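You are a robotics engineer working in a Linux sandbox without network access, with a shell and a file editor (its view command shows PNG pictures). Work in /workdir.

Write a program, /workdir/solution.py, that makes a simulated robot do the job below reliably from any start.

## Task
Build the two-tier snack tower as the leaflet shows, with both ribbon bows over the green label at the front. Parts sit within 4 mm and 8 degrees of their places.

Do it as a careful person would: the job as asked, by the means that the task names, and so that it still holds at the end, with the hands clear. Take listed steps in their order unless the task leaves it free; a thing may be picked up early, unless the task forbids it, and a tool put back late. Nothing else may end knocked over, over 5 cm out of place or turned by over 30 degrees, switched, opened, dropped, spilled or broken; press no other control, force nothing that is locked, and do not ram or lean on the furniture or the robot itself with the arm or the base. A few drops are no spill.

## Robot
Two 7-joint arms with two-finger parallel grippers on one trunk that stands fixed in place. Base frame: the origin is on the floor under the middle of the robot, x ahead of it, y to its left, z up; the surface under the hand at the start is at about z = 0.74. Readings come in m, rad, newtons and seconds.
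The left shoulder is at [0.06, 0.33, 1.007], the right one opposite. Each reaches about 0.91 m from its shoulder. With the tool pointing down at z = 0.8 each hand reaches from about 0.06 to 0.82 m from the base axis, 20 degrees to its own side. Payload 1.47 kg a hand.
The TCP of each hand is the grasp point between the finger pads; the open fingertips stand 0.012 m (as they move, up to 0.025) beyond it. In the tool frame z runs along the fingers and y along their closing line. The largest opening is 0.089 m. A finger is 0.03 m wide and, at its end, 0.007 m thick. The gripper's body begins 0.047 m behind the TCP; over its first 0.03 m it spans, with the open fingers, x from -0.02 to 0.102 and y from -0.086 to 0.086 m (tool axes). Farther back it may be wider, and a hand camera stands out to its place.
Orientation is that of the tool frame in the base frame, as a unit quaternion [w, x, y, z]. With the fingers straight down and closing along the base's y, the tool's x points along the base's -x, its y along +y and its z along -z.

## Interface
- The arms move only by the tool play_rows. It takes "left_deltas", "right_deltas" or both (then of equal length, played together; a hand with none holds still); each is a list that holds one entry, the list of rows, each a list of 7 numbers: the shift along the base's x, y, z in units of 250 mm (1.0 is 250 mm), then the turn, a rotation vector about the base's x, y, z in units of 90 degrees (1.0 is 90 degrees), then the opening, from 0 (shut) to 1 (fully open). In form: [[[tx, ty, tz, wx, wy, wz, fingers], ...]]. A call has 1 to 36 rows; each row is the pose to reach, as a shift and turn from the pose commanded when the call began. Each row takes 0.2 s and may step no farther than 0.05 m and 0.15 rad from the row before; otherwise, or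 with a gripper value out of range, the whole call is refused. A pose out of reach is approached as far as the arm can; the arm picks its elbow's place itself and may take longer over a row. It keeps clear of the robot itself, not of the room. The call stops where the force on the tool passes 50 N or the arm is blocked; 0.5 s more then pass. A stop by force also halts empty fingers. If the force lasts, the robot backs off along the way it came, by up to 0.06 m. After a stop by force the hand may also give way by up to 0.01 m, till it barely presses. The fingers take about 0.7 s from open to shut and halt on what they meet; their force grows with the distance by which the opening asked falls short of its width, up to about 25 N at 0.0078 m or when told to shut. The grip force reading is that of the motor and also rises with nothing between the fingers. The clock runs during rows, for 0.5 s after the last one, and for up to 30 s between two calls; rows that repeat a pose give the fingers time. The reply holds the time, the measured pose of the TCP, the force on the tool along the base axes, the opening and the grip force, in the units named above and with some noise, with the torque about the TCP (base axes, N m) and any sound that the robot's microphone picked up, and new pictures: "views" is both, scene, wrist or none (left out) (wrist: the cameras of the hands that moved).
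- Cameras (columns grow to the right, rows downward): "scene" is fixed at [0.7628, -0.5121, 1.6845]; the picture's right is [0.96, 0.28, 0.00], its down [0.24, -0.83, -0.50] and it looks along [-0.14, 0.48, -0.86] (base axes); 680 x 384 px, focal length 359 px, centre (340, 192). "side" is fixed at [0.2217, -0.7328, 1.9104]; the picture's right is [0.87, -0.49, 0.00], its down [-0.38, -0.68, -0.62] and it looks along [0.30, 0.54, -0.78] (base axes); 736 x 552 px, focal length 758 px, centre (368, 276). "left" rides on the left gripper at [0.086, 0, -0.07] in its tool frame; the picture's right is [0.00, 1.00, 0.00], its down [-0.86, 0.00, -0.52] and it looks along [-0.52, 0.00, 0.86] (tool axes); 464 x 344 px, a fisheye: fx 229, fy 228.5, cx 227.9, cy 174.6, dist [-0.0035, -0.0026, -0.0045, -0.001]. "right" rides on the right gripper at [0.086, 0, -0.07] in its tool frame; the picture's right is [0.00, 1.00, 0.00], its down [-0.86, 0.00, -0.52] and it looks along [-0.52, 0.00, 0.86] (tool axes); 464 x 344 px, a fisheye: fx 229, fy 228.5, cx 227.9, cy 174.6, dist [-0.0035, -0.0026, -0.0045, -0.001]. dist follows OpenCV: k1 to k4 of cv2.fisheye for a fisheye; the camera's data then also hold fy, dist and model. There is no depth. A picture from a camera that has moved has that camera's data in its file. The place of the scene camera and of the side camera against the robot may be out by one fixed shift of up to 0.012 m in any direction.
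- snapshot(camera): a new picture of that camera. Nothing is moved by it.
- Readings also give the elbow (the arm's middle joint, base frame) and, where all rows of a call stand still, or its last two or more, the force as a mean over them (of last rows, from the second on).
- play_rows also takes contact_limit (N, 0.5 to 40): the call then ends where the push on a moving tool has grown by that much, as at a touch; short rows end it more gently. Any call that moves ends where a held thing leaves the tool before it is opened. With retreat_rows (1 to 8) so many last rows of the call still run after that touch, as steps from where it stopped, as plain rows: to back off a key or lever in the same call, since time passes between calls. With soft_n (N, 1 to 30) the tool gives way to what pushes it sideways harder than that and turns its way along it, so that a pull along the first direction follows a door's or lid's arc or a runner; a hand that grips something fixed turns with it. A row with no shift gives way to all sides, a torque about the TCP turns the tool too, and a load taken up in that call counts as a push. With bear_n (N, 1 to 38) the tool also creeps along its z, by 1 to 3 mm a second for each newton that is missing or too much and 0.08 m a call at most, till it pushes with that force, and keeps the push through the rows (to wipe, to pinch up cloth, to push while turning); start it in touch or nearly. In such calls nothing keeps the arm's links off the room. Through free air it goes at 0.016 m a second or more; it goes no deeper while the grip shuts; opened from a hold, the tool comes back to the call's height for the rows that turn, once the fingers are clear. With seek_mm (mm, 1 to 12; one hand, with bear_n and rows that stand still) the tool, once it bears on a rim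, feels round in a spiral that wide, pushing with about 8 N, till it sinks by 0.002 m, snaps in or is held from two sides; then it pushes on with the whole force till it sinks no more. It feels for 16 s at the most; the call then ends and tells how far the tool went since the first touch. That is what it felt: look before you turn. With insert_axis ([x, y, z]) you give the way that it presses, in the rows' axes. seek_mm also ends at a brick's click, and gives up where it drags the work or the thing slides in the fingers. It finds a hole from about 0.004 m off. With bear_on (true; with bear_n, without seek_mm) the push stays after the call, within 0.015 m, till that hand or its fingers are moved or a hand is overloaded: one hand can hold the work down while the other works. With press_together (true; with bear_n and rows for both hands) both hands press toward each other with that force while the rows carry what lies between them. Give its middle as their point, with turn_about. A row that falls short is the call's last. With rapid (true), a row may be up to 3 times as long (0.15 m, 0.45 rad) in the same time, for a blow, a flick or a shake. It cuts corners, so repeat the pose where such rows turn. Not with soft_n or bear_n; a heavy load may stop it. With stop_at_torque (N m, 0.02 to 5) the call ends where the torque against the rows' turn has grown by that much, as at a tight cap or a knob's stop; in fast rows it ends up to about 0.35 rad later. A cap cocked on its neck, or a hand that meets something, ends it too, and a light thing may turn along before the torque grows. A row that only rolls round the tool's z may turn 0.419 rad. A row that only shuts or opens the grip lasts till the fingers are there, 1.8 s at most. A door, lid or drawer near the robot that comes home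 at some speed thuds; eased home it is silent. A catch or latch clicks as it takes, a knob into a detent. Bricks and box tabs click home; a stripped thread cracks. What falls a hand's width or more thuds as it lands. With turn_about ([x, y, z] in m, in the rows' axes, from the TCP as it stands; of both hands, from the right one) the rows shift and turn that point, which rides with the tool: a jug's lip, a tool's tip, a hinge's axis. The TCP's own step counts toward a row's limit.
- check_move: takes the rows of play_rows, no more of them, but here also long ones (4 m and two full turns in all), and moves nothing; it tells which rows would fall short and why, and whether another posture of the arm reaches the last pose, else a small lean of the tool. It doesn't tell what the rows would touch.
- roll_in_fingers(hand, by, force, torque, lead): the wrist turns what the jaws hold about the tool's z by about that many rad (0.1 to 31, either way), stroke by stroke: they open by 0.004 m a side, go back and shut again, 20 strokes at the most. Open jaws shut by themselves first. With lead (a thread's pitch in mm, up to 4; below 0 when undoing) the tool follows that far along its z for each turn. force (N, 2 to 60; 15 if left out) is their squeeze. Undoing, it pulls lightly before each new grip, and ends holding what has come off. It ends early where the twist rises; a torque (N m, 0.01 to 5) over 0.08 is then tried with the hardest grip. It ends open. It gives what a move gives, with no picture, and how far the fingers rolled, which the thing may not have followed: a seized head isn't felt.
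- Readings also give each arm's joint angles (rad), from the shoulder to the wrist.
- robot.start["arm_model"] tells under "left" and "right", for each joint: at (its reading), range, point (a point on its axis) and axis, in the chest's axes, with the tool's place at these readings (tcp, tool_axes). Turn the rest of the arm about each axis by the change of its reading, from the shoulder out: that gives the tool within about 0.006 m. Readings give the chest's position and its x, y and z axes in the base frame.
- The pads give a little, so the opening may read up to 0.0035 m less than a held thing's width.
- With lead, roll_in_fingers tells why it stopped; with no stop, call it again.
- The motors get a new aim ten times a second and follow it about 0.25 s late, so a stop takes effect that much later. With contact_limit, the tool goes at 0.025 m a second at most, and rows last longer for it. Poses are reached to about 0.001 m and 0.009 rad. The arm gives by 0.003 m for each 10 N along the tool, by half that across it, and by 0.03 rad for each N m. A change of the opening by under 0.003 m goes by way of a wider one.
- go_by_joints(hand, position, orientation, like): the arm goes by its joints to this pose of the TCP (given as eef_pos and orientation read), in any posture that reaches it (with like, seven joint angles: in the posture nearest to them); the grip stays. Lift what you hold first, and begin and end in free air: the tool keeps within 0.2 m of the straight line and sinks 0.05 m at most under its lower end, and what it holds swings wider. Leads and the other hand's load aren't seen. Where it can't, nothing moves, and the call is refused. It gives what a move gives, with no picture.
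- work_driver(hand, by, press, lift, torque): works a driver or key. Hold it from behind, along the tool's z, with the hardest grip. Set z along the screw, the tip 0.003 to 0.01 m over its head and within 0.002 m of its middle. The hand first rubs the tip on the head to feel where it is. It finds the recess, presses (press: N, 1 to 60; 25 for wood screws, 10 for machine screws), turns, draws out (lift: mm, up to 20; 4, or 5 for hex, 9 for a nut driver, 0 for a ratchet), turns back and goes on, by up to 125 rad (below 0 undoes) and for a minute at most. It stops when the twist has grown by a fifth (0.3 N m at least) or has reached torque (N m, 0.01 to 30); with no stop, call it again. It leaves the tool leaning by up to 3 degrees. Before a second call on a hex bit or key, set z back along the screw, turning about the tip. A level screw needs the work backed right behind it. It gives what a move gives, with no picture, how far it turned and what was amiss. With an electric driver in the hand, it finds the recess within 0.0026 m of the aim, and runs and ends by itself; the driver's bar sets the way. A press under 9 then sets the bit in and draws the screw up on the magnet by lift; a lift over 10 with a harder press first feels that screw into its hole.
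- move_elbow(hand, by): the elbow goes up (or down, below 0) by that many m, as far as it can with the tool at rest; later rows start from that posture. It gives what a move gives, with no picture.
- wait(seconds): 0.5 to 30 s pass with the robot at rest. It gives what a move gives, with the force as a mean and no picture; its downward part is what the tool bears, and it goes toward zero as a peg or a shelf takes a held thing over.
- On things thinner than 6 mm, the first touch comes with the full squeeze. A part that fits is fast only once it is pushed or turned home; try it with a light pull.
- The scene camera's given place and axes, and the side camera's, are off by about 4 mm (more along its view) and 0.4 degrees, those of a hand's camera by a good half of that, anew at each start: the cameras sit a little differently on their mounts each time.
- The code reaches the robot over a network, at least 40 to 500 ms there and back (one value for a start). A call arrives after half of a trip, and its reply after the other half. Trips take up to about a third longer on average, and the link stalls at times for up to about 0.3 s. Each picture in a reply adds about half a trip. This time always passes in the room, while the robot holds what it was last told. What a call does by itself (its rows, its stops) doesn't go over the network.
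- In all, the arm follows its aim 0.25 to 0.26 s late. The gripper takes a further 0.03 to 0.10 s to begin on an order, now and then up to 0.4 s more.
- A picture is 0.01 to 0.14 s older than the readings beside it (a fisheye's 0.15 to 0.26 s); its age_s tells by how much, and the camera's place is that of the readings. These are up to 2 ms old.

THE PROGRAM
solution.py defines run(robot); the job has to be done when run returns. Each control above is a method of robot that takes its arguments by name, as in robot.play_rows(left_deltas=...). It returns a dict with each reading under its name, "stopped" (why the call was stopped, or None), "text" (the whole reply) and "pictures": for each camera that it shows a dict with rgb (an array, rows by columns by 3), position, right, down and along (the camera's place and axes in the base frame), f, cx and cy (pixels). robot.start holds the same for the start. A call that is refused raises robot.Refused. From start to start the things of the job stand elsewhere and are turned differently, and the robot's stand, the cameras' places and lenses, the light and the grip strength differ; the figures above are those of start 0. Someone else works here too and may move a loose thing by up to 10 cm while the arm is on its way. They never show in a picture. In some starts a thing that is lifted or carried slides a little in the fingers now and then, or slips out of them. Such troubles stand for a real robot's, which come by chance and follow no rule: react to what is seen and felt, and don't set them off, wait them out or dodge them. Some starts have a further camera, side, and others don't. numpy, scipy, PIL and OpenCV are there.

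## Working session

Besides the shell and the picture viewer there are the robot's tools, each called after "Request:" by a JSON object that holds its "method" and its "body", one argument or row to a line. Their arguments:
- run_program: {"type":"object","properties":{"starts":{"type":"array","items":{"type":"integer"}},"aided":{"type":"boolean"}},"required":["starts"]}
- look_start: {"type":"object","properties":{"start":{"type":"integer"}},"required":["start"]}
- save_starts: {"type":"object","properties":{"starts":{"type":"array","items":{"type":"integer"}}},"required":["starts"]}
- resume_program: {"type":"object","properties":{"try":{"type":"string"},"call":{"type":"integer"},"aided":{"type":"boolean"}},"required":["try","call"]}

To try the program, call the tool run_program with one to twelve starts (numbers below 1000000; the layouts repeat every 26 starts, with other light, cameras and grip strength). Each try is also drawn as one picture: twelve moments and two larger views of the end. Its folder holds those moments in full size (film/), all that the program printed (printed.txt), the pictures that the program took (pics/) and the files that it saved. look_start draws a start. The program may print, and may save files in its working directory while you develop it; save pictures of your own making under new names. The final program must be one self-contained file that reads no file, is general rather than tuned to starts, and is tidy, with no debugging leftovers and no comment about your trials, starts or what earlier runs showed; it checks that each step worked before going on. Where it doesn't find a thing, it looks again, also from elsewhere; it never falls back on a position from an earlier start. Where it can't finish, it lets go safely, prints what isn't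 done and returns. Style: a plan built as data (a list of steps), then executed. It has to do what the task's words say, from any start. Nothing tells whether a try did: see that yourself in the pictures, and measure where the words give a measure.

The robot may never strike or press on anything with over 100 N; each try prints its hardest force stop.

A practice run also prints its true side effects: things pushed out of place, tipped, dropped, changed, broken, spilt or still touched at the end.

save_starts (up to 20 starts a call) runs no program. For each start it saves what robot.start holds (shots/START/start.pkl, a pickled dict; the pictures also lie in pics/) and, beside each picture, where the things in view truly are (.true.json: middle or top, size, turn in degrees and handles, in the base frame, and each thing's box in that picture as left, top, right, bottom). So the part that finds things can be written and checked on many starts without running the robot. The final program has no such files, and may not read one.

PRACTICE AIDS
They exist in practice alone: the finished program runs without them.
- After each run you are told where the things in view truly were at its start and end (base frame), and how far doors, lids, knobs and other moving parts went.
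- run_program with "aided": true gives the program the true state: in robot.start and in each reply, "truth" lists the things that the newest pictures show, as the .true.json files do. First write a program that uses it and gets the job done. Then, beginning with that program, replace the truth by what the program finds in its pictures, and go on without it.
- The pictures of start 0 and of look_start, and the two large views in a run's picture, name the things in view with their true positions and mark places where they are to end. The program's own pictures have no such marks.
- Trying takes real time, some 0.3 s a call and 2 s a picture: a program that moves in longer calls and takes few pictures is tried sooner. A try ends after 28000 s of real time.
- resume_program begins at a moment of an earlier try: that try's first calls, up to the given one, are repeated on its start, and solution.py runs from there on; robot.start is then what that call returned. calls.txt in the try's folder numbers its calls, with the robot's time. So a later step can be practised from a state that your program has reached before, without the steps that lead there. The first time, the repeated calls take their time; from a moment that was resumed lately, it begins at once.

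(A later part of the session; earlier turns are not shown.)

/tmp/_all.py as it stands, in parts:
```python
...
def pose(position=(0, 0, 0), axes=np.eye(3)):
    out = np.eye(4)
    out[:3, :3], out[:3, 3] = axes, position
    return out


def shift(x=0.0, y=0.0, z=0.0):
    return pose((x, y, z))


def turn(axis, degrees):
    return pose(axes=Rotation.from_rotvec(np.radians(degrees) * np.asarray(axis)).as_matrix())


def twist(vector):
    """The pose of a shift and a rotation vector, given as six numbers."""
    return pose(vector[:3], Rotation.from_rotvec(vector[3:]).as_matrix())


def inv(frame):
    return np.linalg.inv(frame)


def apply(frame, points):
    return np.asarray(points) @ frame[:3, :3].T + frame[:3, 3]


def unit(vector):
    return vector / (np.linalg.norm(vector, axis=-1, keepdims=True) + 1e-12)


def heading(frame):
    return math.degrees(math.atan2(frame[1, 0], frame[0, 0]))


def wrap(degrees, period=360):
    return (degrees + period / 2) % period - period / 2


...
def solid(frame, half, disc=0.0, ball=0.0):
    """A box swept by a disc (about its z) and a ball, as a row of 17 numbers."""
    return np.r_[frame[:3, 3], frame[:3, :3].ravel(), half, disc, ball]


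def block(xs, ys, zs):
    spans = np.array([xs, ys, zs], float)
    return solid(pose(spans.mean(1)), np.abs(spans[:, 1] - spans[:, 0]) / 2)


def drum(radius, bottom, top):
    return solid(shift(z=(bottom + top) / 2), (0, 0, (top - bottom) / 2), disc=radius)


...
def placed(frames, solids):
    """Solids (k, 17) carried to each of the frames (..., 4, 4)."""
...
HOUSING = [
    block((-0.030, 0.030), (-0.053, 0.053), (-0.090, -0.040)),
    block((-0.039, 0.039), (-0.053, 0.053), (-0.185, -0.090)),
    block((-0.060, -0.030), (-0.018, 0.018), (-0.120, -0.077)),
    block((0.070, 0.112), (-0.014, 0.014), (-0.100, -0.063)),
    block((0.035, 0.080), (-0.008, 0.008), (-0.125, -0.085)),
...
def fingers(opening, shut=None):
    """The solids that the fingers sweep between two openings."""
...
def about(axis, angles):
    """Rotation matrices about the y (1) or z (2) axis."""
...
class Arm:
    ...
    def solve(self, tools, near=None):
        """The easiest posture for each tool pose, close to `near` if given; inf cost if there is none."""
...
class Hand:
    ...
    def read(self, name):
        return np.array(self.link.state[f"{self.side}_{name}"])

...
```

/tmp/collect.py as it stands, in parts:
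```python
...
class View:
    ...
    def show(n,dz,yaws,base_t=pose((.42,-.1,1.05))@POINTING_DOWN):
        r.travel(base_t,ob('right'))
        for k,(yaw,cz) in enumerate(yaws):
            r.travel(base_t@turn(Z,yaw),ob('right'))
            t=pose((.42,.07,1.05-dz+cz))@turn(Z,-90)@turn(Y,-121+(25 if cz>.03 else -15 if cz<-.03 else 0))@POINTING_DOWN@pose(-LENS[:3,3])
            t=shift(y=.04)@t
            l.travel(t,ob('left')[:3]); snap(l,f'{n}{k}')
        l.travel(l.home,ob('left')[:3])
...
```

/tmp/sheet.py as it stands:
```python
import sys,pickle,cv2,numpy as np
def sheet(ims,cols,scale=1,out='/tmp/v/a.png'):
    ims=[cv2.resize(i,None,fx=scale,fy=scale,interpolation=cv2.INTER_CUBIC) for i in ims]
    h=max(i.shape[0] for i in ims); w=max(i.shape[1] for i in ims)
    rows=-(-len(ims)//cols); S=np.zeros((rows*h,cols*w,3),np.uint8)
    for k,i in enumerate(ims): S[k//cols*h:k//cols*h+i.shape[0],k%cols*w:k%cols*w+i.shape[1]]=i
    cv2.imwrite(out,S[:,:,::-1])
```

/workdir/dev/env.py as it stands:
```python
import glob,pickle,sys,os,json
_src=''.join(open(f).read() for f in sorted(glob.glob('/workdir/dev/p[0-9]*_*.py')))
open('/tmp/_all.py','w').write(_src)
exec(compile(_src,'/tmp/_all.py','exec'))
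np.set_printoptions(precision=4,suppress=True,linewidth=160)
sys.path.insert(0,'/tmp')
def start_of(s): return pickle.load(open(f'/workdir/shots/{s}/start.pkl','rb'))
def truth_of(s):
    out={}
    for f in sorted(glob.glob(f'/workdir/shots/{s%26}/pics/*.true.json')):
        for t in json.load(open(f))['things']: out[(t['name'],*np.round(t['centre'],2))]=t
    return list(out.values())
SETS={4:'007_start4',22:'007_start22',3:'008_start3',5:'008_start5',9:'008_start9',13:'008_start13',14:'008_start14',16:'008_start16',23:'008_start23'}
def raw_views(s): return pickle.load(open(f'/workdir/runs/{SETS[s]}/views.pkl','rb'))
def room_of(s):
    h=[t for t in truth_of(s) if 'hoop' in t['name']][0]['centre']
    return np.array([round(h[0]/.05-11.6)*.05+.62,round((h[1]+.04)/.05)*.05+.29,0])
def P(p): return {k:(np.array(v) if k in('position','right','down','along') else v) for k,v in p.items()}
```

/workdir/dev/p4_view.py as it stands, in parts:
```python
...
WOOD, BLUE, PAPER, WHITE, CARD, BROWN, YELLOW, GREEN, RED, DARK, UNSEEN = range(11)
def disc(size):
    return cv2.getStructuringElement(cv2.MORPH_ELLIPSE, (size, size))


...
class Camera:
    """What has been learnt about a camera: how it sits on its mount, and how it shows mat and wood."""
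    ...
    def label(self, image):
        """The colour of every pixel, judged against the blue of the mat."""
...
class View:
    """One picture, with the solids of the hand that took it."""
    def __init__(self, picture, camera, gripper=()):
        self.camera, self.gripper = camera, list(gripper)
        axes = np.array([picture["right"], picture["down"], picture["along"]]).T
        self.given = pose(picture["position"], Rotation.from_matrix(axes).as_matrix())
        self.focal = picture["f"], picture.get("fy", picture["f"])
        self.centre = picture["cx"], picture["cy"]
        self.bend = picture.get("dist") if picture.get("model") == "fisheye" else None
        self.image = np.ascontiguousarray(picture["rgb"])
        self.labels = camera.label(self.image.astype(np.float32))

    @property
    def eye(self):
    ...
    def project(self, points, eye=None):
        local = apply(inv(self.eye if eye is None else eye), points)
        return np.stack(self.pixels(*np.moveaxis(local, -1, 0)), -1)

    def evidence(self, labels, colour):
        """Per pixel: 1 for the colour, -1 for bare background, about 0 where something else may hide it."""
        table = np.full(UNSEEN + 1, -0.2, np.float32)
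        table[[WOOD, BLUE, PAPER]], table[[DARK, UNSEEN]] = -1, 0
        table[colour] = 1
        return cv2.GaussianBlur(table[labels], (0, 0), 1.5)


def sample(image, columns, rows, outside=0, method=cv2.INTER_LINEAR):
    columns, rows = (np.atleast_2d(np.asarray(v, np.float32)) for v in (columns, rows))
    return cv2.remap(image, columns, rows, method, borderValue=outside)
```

View /tmp/v/a.png

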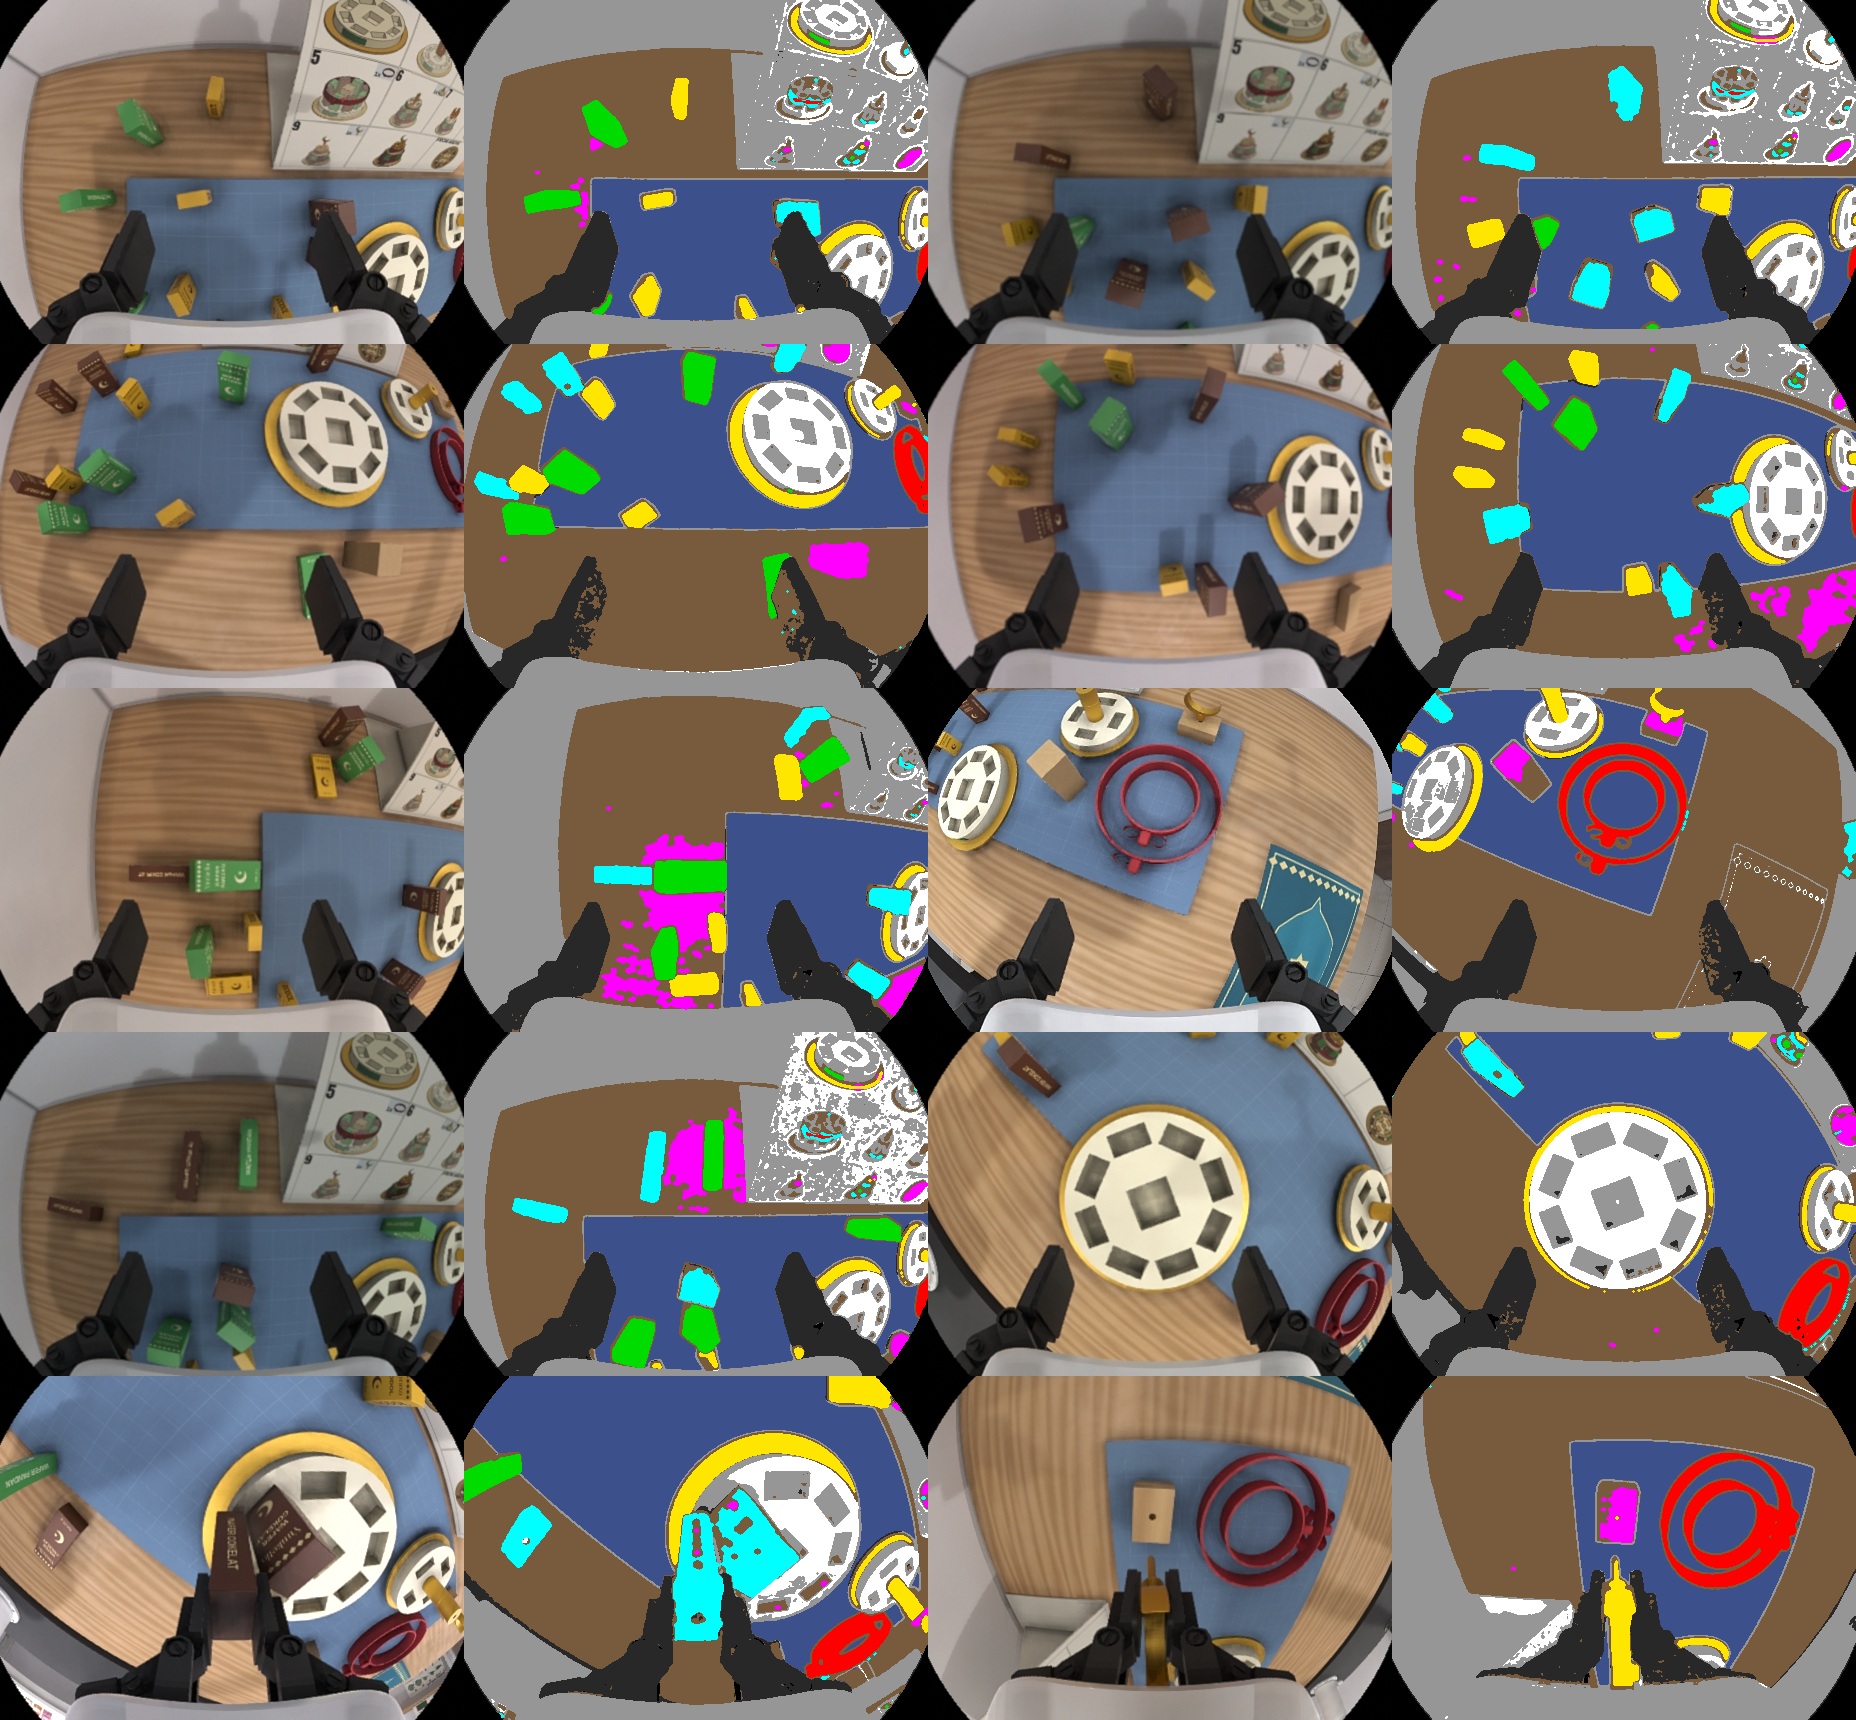

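```bash
cd /workdir/dev; python3 - <<'E'
s=open('p4_view.py').read()
s=s.replace('''        self.labels = camera.label(self.image.astype(np.float32))
''','''        self.labels = camera.label(self.image.astype(np.float32))
        self.labels[self.outline(self.gripper)] = UNSEEN
''')
s=s.replace('''    def evidence(self, labels, colour):
        """Per pixel: 1 for the colour, -1 for bare background, about 0 where something else may hide it."""
        table = np.full(UNSEEN + 1, -0.2, np.float32)
        table[[WOOD, BLUE, PAPER]], table[[DARK, UNSEEN]] = -1, 0
        table[colour] = 1
        return cv2.GaussianBlur(table[labels], (0, 0), 1.5)
''','''    def rays(self, columns, rows):
        """Rough directions of pixels in the base frame."""
        x, y = (columns - self.centre[0]) / self.focal[0], (rows - self.centre[1]) / self.focal[1]
        angle = np.hypot(x, y) + 1e-9
        z = np.ones_like(x) if self.bend is None else angle / np.tan(angle)
        return unit(np.stack([x, y, z], -1)) @ self.eye[:3, :3].T

    def outline(self, solids, margin=1):
        """The pixels that show these solids."""
        mask = np.zeros(self.labels.shape, np.uint8)
        ring = np.array([(math.cos(a), math.sin(a), 0) for a in np.arange(32) * np.pi / 16])
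        square = ring / np.abs(ring).max(1, keepdims=True)
        for row in solids:
            loop = square * row[12:15] + ring * row[15]
            points = np.vstack([loop + Z * row[14] * level for level in (-1, -0.5, 0, 0.5, 1)])
            points = points @ row[3:12].reshape(3, 3).T + row[:3]
            points = points[unit(points - self.eye[:3, 3]) @ self.eye[:3, 2] > 0.1]
            if len(points) > 2:
                cv2.fillConvexPoly(mask, cv2.convexHull(self.project(points).round().astype(np.int32)), 1)
        return cv2.dilate(mask, disc(2 * margin + 1)) > 0


def evidence(labels, colour):
    """Per pixel: 1 for the colour, -1 for bare background, about 0 where something else may hide it."""
    table = np.full(UNSEEN + 1, -0.2, np.float32)
    table[[WOOD, BLUE, PAPER]], table[[DARK, UNSEEN]] = -1, 0
    table[colour] = 1
    return cv2.GaussianBlur(table[labels], (0, 0), 1.5)


def hidden(points, eye, solids, margin):
    """Which points lie behind one of the solids, grown by the margin, as seen from the eye."""
    if not len(solids):
        return np.zeros(len(points), bool)
    solids = np.asarray(solids)
    axes = solids[:, 3:12].reshape(-1, 3, 3)
    start = (points - solids[:, None, :3]) @ axes
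    way = (eye - points) @ axes + 1e-9
    half = solids[:, None, 12:15] + solids[:, None, 15:16] * [1, 1, 0] + margin
    a, b = (-half - start) / way, (half - start) / way
    radius = np.where(solids[:, 15:16] > 0, half[..., 0], 9.0)
    flat = (way[..., :2] ** 2).sum(-1)
    middle = -(start * way)[..., :2].sum(-1) / flat
    chord = np.sqrt(np.clip(middle ** 2 - ((start[..., :2] ** 2).sum(-1) - radius ** 2) / flat, 0, None))
    enter = np.maximum(np.minimum(a, b).max(-1), np.maximum(middle - chord, 0))
    leave = np.minimum(np.maximum(a, b).min(-1), np.minimum(middle + chord, 1))
    return (enter < leave).any(0)
''')
open('p4_view.py','w').write(s)
E
cat > p5_shapes.py <<'E'
# ---------------------------------------------------------------- the parts' shapes

TABLE, MAT_TOP = 0.740, 0.749
MAT_SIZE = np.array([0.296, 0.84])
BASE_TOP, BASE_POCKET_DEPTH, BASE_POCKET_RING = 0.032, 0.018, 0.066
TIER_TOP, TIER_POCKET_DEPTH, TIER_POCKET_RING, TIER_SOCKET_DEPTH, POST_TOP = 0.030, 0.016, 0.0365, 0.010, 0.100
PIN_LENGTH, PIN_PROUD = 0.030, 0.002


def circle(radius, count=48, centre=(0, 0), span=(0, 360)):
    angles = np.radians(np.linspace(*span, count, endpoint=False))
    return radius * np.c_[np.cos(angles), np.sin(angles)] + centre


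def oblong(x, y, frame=pose()):
    return apply(frame, np.array([(-x, -y, 0), (x, -y, 0), (x, y, 0), (-x, y, 0)]) / 2)[:, :2]


def level(points, height):
    return np.c_[points, np.full(len(points), height)]


def pieces(outline, pitch):
    """Middles and lengths (as vectors) of short pieces along a closed outline."""
    middles, vectors = [], []
    for a, b in zip(outline, np.roll(outline, -1, 0)):
        count = max(1, round(np.linalg.norm(b - a) / pitch))
        middles += [a + (b - a) * (k + 0.5) / count for k in range(count)]
        vectors += [(b - a) / count] * count
    return np.array(middles), np.array(vectors)


def rim(outline, height, side=1, walled=True):
    """Edge points as rows: place, direction, normals of the two faces, and whether they meet sharply."""
    middles, vectors = pieces(outline, max(0.004, np.ptp(outline, axis=0).max() / 30))
    along = unit(level(vectors, 0))
    face = np.tile(side * Z, (len(along), 1))
    return np.c_[level(middles, height), along, face, np.cross(along, Z) if walled else face, np.ones(len(along))]


def uprights(outline, bottom, top):
    after = np.cross(unit(level(np.roll(outline, -1, 0) - outline, 0)), Z)
    before = np.roll(after, 1, 0)
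    sharp = (after * before).sum(1) < 0.5
    count = max(1, round((top - bottom) / 0.005))
    return np.vstack([np.c_[level(outline, z), np.tile(Z, (len(outline), 1)), before, after, sharp]
                      for z in bottom + (np.arange(count) + 0.5) * (top - bottom) / count])


def prism_edges(outline, bottom, top):
    return np.vstack([rim(outline, top), rim(outline, bottom, -1), uprights(outline, bottom, top)])


def cap(outline, height, pitch, side=1, holes=()):
    """Patches of a level face as rows: place, and normal times area."""
    low, size = outline.min(0), np.ptp(outline, axis=0)
    counts = np.maximum(1, np.round(size / pitch)).astype(int)
    points = low + (np.indices(counts).reshape(2, -1).T + 0.5) * size / counts
    inside = [[cv2.pointPolygonTest(loop.astype(np.float32), point.tolist(), False) > 0 for point in points]
              for loop in (outline, *holes)]
    points = points[np.array(inside[0]) & ~np.any(inside[1:], 0)]
    return np.c_[level(points, height), np.tile(side * Z * np.prod(size / counts), (len(points), 1))]


def wall(outline, bottom, top, pitch):
    middles, vectors = pieces(outline, pitch)
    count = max(1, round((top - bottom) / pitch))
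    step = (top - bottom) / count
    return np.vstack([np.c_[level(middles, bottom + (k + 0.5) * step), np.cross(level(vectors, 0), Z) * step]
                      for k in range(count)])


def prism_patches(outline, bottom, top, pitch):
    return np.vstack([cap(outline, top, pitch), cap(outline, bottom, pitch, -1), wall(outline, bottom, top, pitch)])


def moved(frame, rows):
    """Edge or patch rows in another frame."""
    out = rows.copy()
    for k in range(0, rows.shape[1] - 2, 3):
        out[:, k:k + 3] = rows[:, k:k + 3] @ frame[:3, :3].T
    out[:, :3] += frame[:3, 3]
    return out


@dataclass(eq=False)
class Shape:
    """A kind of thing. Its frame has the origin in the middle of its foot, z up and its front toward -x."""
    name: str
    colours: tuple
    edges: np.ndarray
    patches: np.ndarray
    solids: list
    rests: list = field(default_factory=lambda: [pose()])
    size: tuple = None

    def __post_init__(self):
        self.middle = (self.edges[:, :3].min(0) + self.edges[:, :3].max(0)) / 2
        self.radius = np.linalg.norm(self.edges[:, :3] - self.middle, axis=1).max()


def box_shape(name, colour, thick, wide, tall, may_lie=True):
    outline = oblong(thick, wide)
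    lying = [shift(z=thick / 2) @ turn(Y, 90), shift(z=wide / 2) @ turn(X, 90)][:may_lie * (1 + (thick != wide))]
    return Shape(name, (colour,), prism_edges(outline, 0, tall), prism_patches(outline, 0, tall, wide / 4),
                 [solid(shift(z=tall / 2), (thick / 2, wide / 2, tall / 2))],
                 [pose()] + [rest @ shift(z=-tall / 2) for rest in lying], (thick, wide, tall))


def pocket(ring, degrees, height):
    """The frame of a pocket, so many degrees round from the front."""
    return turn(Z, degrees) @ shift(-ring, 0, height)


def base_shape():
    holes = [oblong(0.024, 0.040, pocket(BASE_POCKET_RING, a, 0)) for a in range(0, 360, 45)] + [oblong(0.042, 0.042)]
    white = circle(0.0895, 96)
    edges = [rim(hole, BASE_TOP, walled=False) for hole in holes] + [rim(white, BASE_TOP)]
    return Shape("base", (WHITE, YELLOW, PAPER), np.vstack(edges), cap(white, BASE_TOP, 0.009, holes=holes),
                 [drum(0.108, 0, 0.012), drum(0.0895, 0, BASE_TOP)])


def tier_shape():
    holes = [oblong(0.018, 0.034, pocket(TIER_POCKET_RING, a, 0)) for a in range(0, 360, 90)]
    white, post = circle(0.059, 64), circle(0.013, 32)
    edges = [rim(hole, TIER_TOP, walled=False) for hole in holes] + [rim(white, TIER_TOP), rim(post, POST_TOP)]
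    edges += [uprights(post, TIER_TOP + 0.01, POST_TOP), rim(circle(0.0035, 12), POST_TOP, walled=False)]
    return Shape("upper tier", (WHITE, YELLOW, PAPER), np.vstack(edges),
                 cap(white, TIER_TOP, 0.007, holes=holes + [post]),
                 [drum(0.049, 0, 0.010), drum(0.066, 0.010, 0.014), drum(0.059, 0.010, TIER_TOP),
                  drum(0.013, TIER_TOP, POST_TOP)])


def hoop_shape(name, radius):
    tall, thick = 0.026, 0.003
    outer, inner = circle(radius, 72), circle(radius - thick, 72)[::-1]
    knot = oblong(0.018, 0.014, shift(-radius - 0.009))
    edges = np.vstack([prism_edges(outer, 0, tall), prism_edges(inner, 0, tall), rim(knot, 0.024)])
    crown = np.c_[level(circle(radius - thick / 2, 36), tall), np.tile(Z * thick * radius * np.pi / 18, (36, 1))]
    patches = np.vstack([wall(outer[::2], 0, tall, 0.012), wall(inner[::2], 0, tall, 0.012), crown,
                         prism_patches(knot, 0.002, 0.024, 0.007)])
    band = [solid(pocket(radius - thick / 2, a, tall / 2), (thick / 2, radius * np.pi / 24, tall / 2))
            for a in range(0, 360, 15)]
    bow = block((-radius - 0.017, -radius), (-0.029, 0.029), (0.002, 0.024))
    return Shape(name, (RED,), edges, patches, band + [bow], size=(2 * radius, 2 * radius, tall))


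def topper_shape():
    centre, half = np.array([0, 0.0385]), 0.007
    hollow = centre + 0.0052 * np.array([math.cos(math.radians(119)), math.sin(math.radians(119))])
    crescent = np.vstack([circle(0.0255, 26, centre, (172, 426)), circle(0.0227, 24, hollow, (415, 183))])
    neck = oblong(2 * half, 0.013)
    pin = circle(0.00275, 16)
    upright = pose(axes=np.array([Y, Z, X]).T)
    edges = np.vstack([moved(upright, prism_edges(crescent, -half, half)), uprights(neck, 0, 0.012),
                       rim(neck, 0, -1), uprights(pin, 0.003 - PIN_LENGTH, -0.001)])
    patches = np.vstack([moved(upright, cap(crescent, side * half, 0.003, side)) for side in (1, -1)]
                        + [moved(upright, wall(crescent[::2], -half, half, 0.007)), wall(neck, 0, 0.013, 0.005)])
    solids = [solid(shift(z=centre[1]) @ upright, (0, 0, half), disc=0.0255),
              solid(shift(z=0.0065), (half, 0.0065, 0.0065)), drum(0.00275, -PIN_LENGTH, 0)]
    rests = [shift(z=0.036 + PIN_PROUD)] + [shift(z=half) @ turn(Y, a) @ shift(z=-0.03) for a in (90, -90)]
    return Shape("crescent topper", (YELLOW,), edges, patches, solids, rests)


def leaflet_shape():
    slope = turn(Y, -62) @ shift(0.153)
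    sheet = oblong(0.306, 0.42)
    return Shape("leaflet", (PAPER, WHITE, CARD, BROWN, YELLOW, GREEN, RED), moved(slope, rim(sheet, 0, walled=False)),
                 moved(slope, cap(sheet, 0, 0.025)),
                 [solid(slope @ shift(z=-0.002), (0.153, 0.21, 0.002)), block((0.02, 0.17), (-0.21, 0.21), (0, 0.004)),
                  block((0.135, 0.17), (-0.21, 0.21), (0, 0.25))])


MAT = Shape("mat", (BLUE,), rim(oblong(*MAT_SIZE), MAT_TOP - TABLE), cap(oblong(*MAT_SIZE), MAT_TOP - TABLE, 0.025), [])
LEAFLET, BASE, TIER, TOPPER = leaflet_shape(), base_shape(), tier_shape(), topper_shape()
LARGE_HOOP, SMALL_HOOP = hoop_shape("large hoop", 0.0855), hoop_shape("small hoop", 0.052)
COLUMN = box_shape("card column", CARD, 0.040, 0.040, 0.094)
GREEN_PACK = box_shape("green pack", GREEN, 0.022, 0.038, 0.092)
BROWN_PACK = box_shape("brown pack", BROWN, 0.022, 0.038, 0.092)
TOFFEE = box_shape("toffee bar", YELLOW, 0.016, 0.032, 0.070)
STAND = box_shape("topper's stand", CARD, 0.036, 0.056, 0.036, may_lie=False)


E
cat > p6_fit.py <<'E'
# ---------------------------------------------------------------- fitting shapes to pictures

LEVEL_SPREAD = (0.005, 0.005, 0, 0, 0, 0.1)
FREE_SPREAD = (0.005, 0.005, 0.005, 0.1, 0.1, 0.1)


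def nudged(frame, middle, changes, axes=np.eye(3)):
    """The frame, shifted and turned about its middle by changes (n, 6) given along some axes."""
    changes, centre = np.atleast_2d(changes), apply(frame, middle)
    spins = Rotation.from_rotvec(changes[:, 3:] @ axes.T).as_matrix()
    out = np.tile(np.eye(4), (len(changes), 1, 1))
    out[:, :3, :3] = spins @ frame[:3, :3]
    out[:, :3, 3] = centre + changes[:, :3] @ axes.T + spins @ (frame[:3, 3] - centre)
    return out


def coverage(patches, frames, views, maps):
    """For each pose: the evidence summed over the patches' pixels, and the number of those that count."""
    frames = np.reshape(frames, (-1, 4, 4))
    score, area = np.zeros((2, len(frames)))
    points, normals = patches[:, :3].T.astype(np.float32), patches[:, 3:].T.astype(np.float32)
    offsets = (points * normals).sum(0)
    for view, weights in zip(views, maps):
        local = (inv(view.eye) @ frames).astype(np.float32)
        middles = local[:, :3, :3] @ points.mean(1) + local[:, :3, 3]
        reach = np.ptp(points, axis=1).max() / 2
        chosen = np.nonzero(middles[:, 2] + reach > 0.6 * np.linalg.norm(middles, axis=1))[0]
        for part in np.array_split(chosen, len(chosen) // 400 + 1):
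            if len(part):
                axes, places = local[part, :3, :3], local[part, :3, 3]
                x, y, z = np.moveaxis(axes @ points + places[..., None], 1, 0)
                facing = -(places[:, None] @ axes)[:, 0] @ normals - offsets
                square = x * x + y * y + z * z
                size = np.maximum(facing, 0) / (square * np.sqrt(square)) * view.focal[0] ** 2
                found = sample(weights, *view.pixels(x, y, z))
                score[part] += (size * found).sum(1)
                area[part] += (size * np.minimum(2 * np.abs(found), 1)).sum(1)
    return score, area


def guesses(shape, rest, views, maps, ground, count, rng):
    """Poses at rest that put a point of the shape on a pixel of its colour."""
    spots = [np.nonzero(weights > 0.6) for weights in maps]
    total = sum(len(rows) for rows, _ in spots)
    out = [np.zeros((0, 4, 4))]
    for view, (rows, columns) in zip(views, spots):
        picks = rng.integers(len(rows) or 1, size=count * len(rows) // max(total, 1))
        rays = view.rays(columns[picks], rows[picks])
        frames = np.tile(np.eye(4), (len(picks), 1, 1))
        frames[:, :3, :3] = about(2, rng.uniform(-np.pi, np.pi, len(picks)))
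        frames = frames @ rest
        patches = shape.patches[rng.integers(len(shape.patches), size=len(picks))]
        points = (frames[:, :3, :3] @ patches[:, :3, None])[..., 0] + frames[:, :3, 3]
        normals = (frames[:, :3, :3] @ patches[:, 3:, None])[..., 0]
        lengths = (MAT_TOP + points[:, 2] - view.eye[2, 3]) / np.minimum(rays[:, 2], -1e-3)
        frames[:, :2, 3] += (view.eye[:3, 3] + lengths[:, None] * rays - points)[:, :2]
        frames[:, 2, 3] += ground(frames[:, :3, :3] @ shape.middle + frames[:, :3, 3])
        out.append(frames[((normals * rays).sum(1) < 0) & (rays[:, 2] < -0.4)])
    return np.concatenate(out)


def climb(shape, frame, views, maps, spread, rng, rounds=7, count=90):
    """The pose near the given one that covers its colour best, and its score."""
    for scale in np.geomspace(1, 0.12, rounds):
        changes = rng.normal(size=(count, 6)) * spread * scale * (rng.random((count, 6)) < 0.7)
        changes[0] = 0
        scores = coverage(shape.patches, nudged(frame, shape.middle, changes), views, maps)[0]
        order = np.argsort(-scores)
        frames = nudged(frame, shape.middle, [changes[order[0]], changes[order[:8]].mean(0)])
        scores = coverage(shape.patches, frames, views, maps)[0]
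        frame = frames[scores.argmax()]
    return frame, scores.max()


def visible_edges(shape, frame, view, others):
    """The rows of the shape's edges that this view can show."""
    eye = view.eye[:3, 3]
    edges = moved(frame, shape.edges)
    sight = unit(eye - edges[:, :3])
    a, b = (sight * edges[:, 6:9]).sum(1), (sight * edges[:, 9:12]).sum(1)
    crease = (edges[:, 12] > 0) & (np.minimum(a, b) > 0.08)
    border = (np.maximum(a, b) > 0.05 * edges[:, 12]) & (np.minimum(a, b) <= 0)
    chosen = np.nonzero((crease | border) & (sight @ view.eye[:3, 2] < -0.3))[0]
    pixels = view.project(edges[chosen, :3])
    seen = sample(view.labels, *pixels.T, UNSEEN, cv2.INTER_NEAREST)[0] != UNSEEN if len(chosen) else []
    chosen = chosen[seen]
    own = shape.solids if shape in (BASE, TIER) else []
    points = edges[chosen, :3]
    blocked = hidden(points, eye, others, 0.0015) | hidden(points, eye, own and placed(frame, own), -0.001)
    return shape.edges[chosen[~blocked]]


def find_edges(view, pixels, normals, reach):
    """How far along each normal the picture has its edge, in pixels, and how strong that is."""
    steps = np.arange(-reach - 1.5, reach + 1.6, 0.5)
    lines = pixels[:, None] + steps[:, None] * normals[:, None]
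    sideways = normals[:, None, ::-1] * [1, -1]
    profiles = sum(sample(view.image, *np.moveaxis(lines + k * sideways, -1, 0)).astype(float) for k in (-1.2, 0, 1.2))
    profiles = ndimage.gaussian_filter1d(profiles / 3, 1.0, axis=1, mode="nearest")
    slopes = np.linalg.norm(profiles[:, 3:-1] - profiles[:, 1:-3], axis=-1)
    middle, before, after = slopes[:, 1:-1], slopes[:, :-2], slopes[:, 2:]
    steps = steps[3:-3]
    appeal = np.sqrt(middle) * np.exp(-0.8 * (steps / reach) ** 2) * ((middle >= before) & (middle >= after))
    best = np.arange(len(pixels)), appeal.argmax(1)
    middle, before, after = middle[best], before[best], after[best]
    offsets = steps[best[1]] + 0.25 * (after - before) / np.maximum(2 * middle - before - after, 1e-6)
    return np.where(appeal[best] > 0, offsets, 0), np.where(appeal[best] > 0, middle, 0)


@dataclass
class Fit:
    frame: np.ndarray
    support: float
    count: int


def fit(shape, frame, views, spread=LEVEL_SPREAD, others=(), axes=np.eye(3), reach=5, mount_spread=(0,) * 6):
    """Lay the shape's edges on the pictures' edges. With a mount spread, the camera is set right too."""
    spread = np.array([*spread, *mount_spread], float)
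    free, change = np.nonzero(spread)[0], np.zeros(12)
    support = count = 0
    for span in (reach, reach, (reach + 2) / 2, 2.5, 2, 2):
        trials = change + np.vstack([np.zeros(12), 1e-4 * np.eye(12)[free]])
        frames = nudged(frame, shape.middle, trials[:, :6], axes)
        mounts = np.array([twist(trial[6:]) for trial in trials])
        if span >= 2.5:
            shown = [visible_edges(shape, frames[0], view, others) for view in views]
        slopes, misses, strengths = [], [], []
        for view, edges in zip(views, shown):
            if len(edges):
                local = inv(view.eye @ mounts) @ frames
                points = edges[:, :3] @ local[:, :3, :3].swapaxes(1, 2) + local[:, None, :3, 3]
                pixels = np.stack(view.pixels(*np.moveaxis(points, -1, 0)), -1)
                ahead = np.stack(view.pixels(*(points[0] + 0.001 * edges[:, 3:6] @ local[0, :3, :3].T).T), -1)
                normals = unit(ahead - pixels[0])[:, ::-1] * [1, -1]
                miss, strength = find_edges(view, pixels[0], normals, round(2 * span) / 2)
                slopes.append(((pixels[1:] - pixels[0]) * normals).sum(-1).T / 1e-4)
                misses.append(miss)
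                strengths.append(strength)
        if not misses:
            break
        slopes, misses, strengths = np.vstack(slopes), np.concatenate(misses), np.concatenate(strengths)
        step, trust = np.zeros(len(free)), np.clip(strengths / 12, 0, 1) ** 2
        for width in (span, span / 2, span / 4):
            weights = trust / (1 + ((misses - slopes @ step) / width) ** 2) ** 2
            step = np.linalg.solve((slopes.T * weights) @ slopes + np.diag(spread[free] ** -2),
                                   slopes.T @ (weights * misses) - change[free] / spread[free] ** 2)
        change[free] += step
        support = np.mean((np.abs(misses - slopes @ step) < 0.8) & (strengths > 4))
        count = len(misses)
    if change[6:].any():
        views[0].camera.mount = views[0].camera.mount @ twist(change[6:])
    return Fit(nudged(frame, shape.middle, change[:6], axes)[0], float(support), count)


E
cat >> env.py <<'E'
from sheet import sheet
def tool_of(st,h): return pose(st[f'{h}_eef_pos'],Rotation.from_quat(np.roll(st[f'{h}_orientation'],-1)).as_matrix())
def views_of(s):
    cams={'left':Camera(),'right':Camera()}; out=[]
    for tag,h,p,st in raw_views(s):
        v=View(p,cams[h],placed(tool_of(st,h),HOUSING[:2]+fingers(st[f'{h}_gripper_width']))); v.tag,v.side=tag,h; out.append(v)
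    return out
def draw(v,items,k=3,crop=None,others=()):
    im=cv2.resize(v.image,None,fx=k,fy=k,interpolation=cv2.INTER_CUBIC); P_=[]
    for sh,f in items:
        e=visible_edges(sh,f,v,others)
        if not len(e): continue
        p=(v.project(apply(f,e[:,:3]))+.5)*k-.5; P_.append(p)
        for q in p: cv2.circle(im,tuple((q*4).round().astype(int).tolist()),4,(255,0,255),-1,cv2.LINE_AA,2)
    if crop and P_:
        c=(np.vstack(P_).min(0)+np.vstack(P_).max(0))/2; im=cv2.getRectSubPix(im,(crop,crop),(float(c[0]),float(c[1])))
    return im
E
python3 - <<'E'
from env import *
import time
for s in SETS:
    V=views_of(s); b=[t for t in truth_of(s) if 'base' in t['name']][0]
    F=shift(*b['centre'][:2],MAT_TOP)@turn(Z,b['yaw']+90)
    for h in('left','right'):
        vs=[v for v in V if v.side==h and v.tag=='calib']; t=time.time()
        f0=fit(BASE,F,vs,reach=7)
        f=fit(BASE,f0.frame,vs,reach=7,mount_spread=[.003]*3+[.005]*3); f=fit(BASE,f.frame,vs,reach=3,mount_spread=[.003]*3+[.005]*3)
        m=vs[0].camera.mount
        print(s,h,round(f0.support,2),round(f.support,2),f.count,((f.frame-F)[:2,3]*1e3).round(2),round(wrap(heading(f.frame)-heading(F)),2),(m[:3,3]*1e3).round(1),np.degrees(Rotation.from_matrix(m[:3,:3]).as_rotvec()).round(2),round(time.time()-t,2))
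t=[t for t in truth_of(s) if 'tier' in t['name']][0]; Ft=shift(*t['centre'][:2],MAT_TOP)
t=[t for t in truth_of(s) if 'hoop' in t['name']][0]; Fh=shift(t['centre'][0]+.009,t['centre'][1],MAT_TOP); o=room_of(s)
items=[(BASE,f.frame),(TIER,Ft),(LARGE_HOOP,Fh),(SMALL_HOOP,shift(.006)@Fh),(TOPPER,Fh@shift(.137,-.015,.038)),(STAND,Fh@shift(.137,-.015)),(MAT,pose(o+TABLE*Z)),(LEAFLET,pose(o+[.17,0,TABLE]))]
sheet([draw(V[k],items,2) for k in(1,2,3,11)],2)
E
```

```text
4 left 0.35 0.94 1176 [-0.23  0.17] 0.08 [ 1.7 -0.2 -1.3] [-0.08  0.12 -0.01] 0.08
4 right 0.48 0.94 1176 [-0.51  0.05] -0.27 [ 0.5 -0.6  3.6] [-0.18 -0.01  0.38] 0.08
22 left 0.39 0.86 1176 [-0.32 -0.65] 0.44 [-2.3  0.9 -0.9] [ 0.02 -0.09 -0.65] 0.08
22 right 0.3 0.96 1176 [-0.3  -0.53] 0.25 [-1.   1.1  8.2] [-0.21  0.14 -0.47] 0.08
3 left 0.24 0.74 1176 [0.48 0.93] -0.23 [-0.8 -3.   2.3] [-0.11 -0.24  0.2 ] 0.08
3 right 0.49 0.84 1176 [-0.01  0.44] 0.45 [ 1.3 -1.1  3.7] [-0.03 -0.18 -0.43] 0.08
5 left 0.66 0.94 1176 [ 0.2  -0.29] -0.23 [-1.1 -0.1 -1.3] [-0.19  0.13  0.06] 0.08
5 right 0.46 0.87 1176 [0.04 0.  ] -0.75 [ 1.6 -0.9  1.7] [-0.12 -0.01  0.11] 0.08
9 left 0.51 0.73 1176 [0.27 0.  ] -0.19 [-1.2 -0.6  2.6] [-0.21  0.    0.1 ] 0.08
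9 right 0.38 0.98 1176 [0.55 0.38] 0.11 [-0.1  0.4  4.5] [-0.09 -0.08 -0.44] 0.08
13 left 0.3 0.81 1176 [0.39 0.36] 0.12 [ 2.1 -1.1  1.8] [-0.11  0.2  -0.47] 0.08
13 right 0.73 0.95 1176 [0.83 0.2 ] 0.13 [ 0.3  0.2 -1.3] [-0.09 -0.12 -0.42] 0.08
14 left 0.34 0.95 1176 [-0.06  0.23] -0.03 [1.1 0.7 2.4] [-0.19  0.07 -0.08] 0.08
14 right 0.21 0.66 1176 [-0.54 -0.13] 0.12 [2.2 3.1 4.1] [ 0.1  -0.19 -0.19] 0.08
16 left 0.4 0.69 1176 [-0.5  0.2] 0.65 [ 0.1  0.9 -2.1] [-0.28  0.15 -0.52] 0.07
16 right 0.55 0.91 1176 [-0.52  0.96] -0.24 [-1.   1.1 -0.2] [-0.   -0.1   0.28] 0.07
23 left 0.33 0.92 1176 [0.45 0.46] 0.02 [-0.9  1.9 -1.1] [-0.11 -0.06  0.49] 0.07
23 right 0.34 0.84 1176 [1.06 0.77] -0.01 [3.1 0.3 1. ] [-0.11 -0.09  0.3 ] 0.07
```

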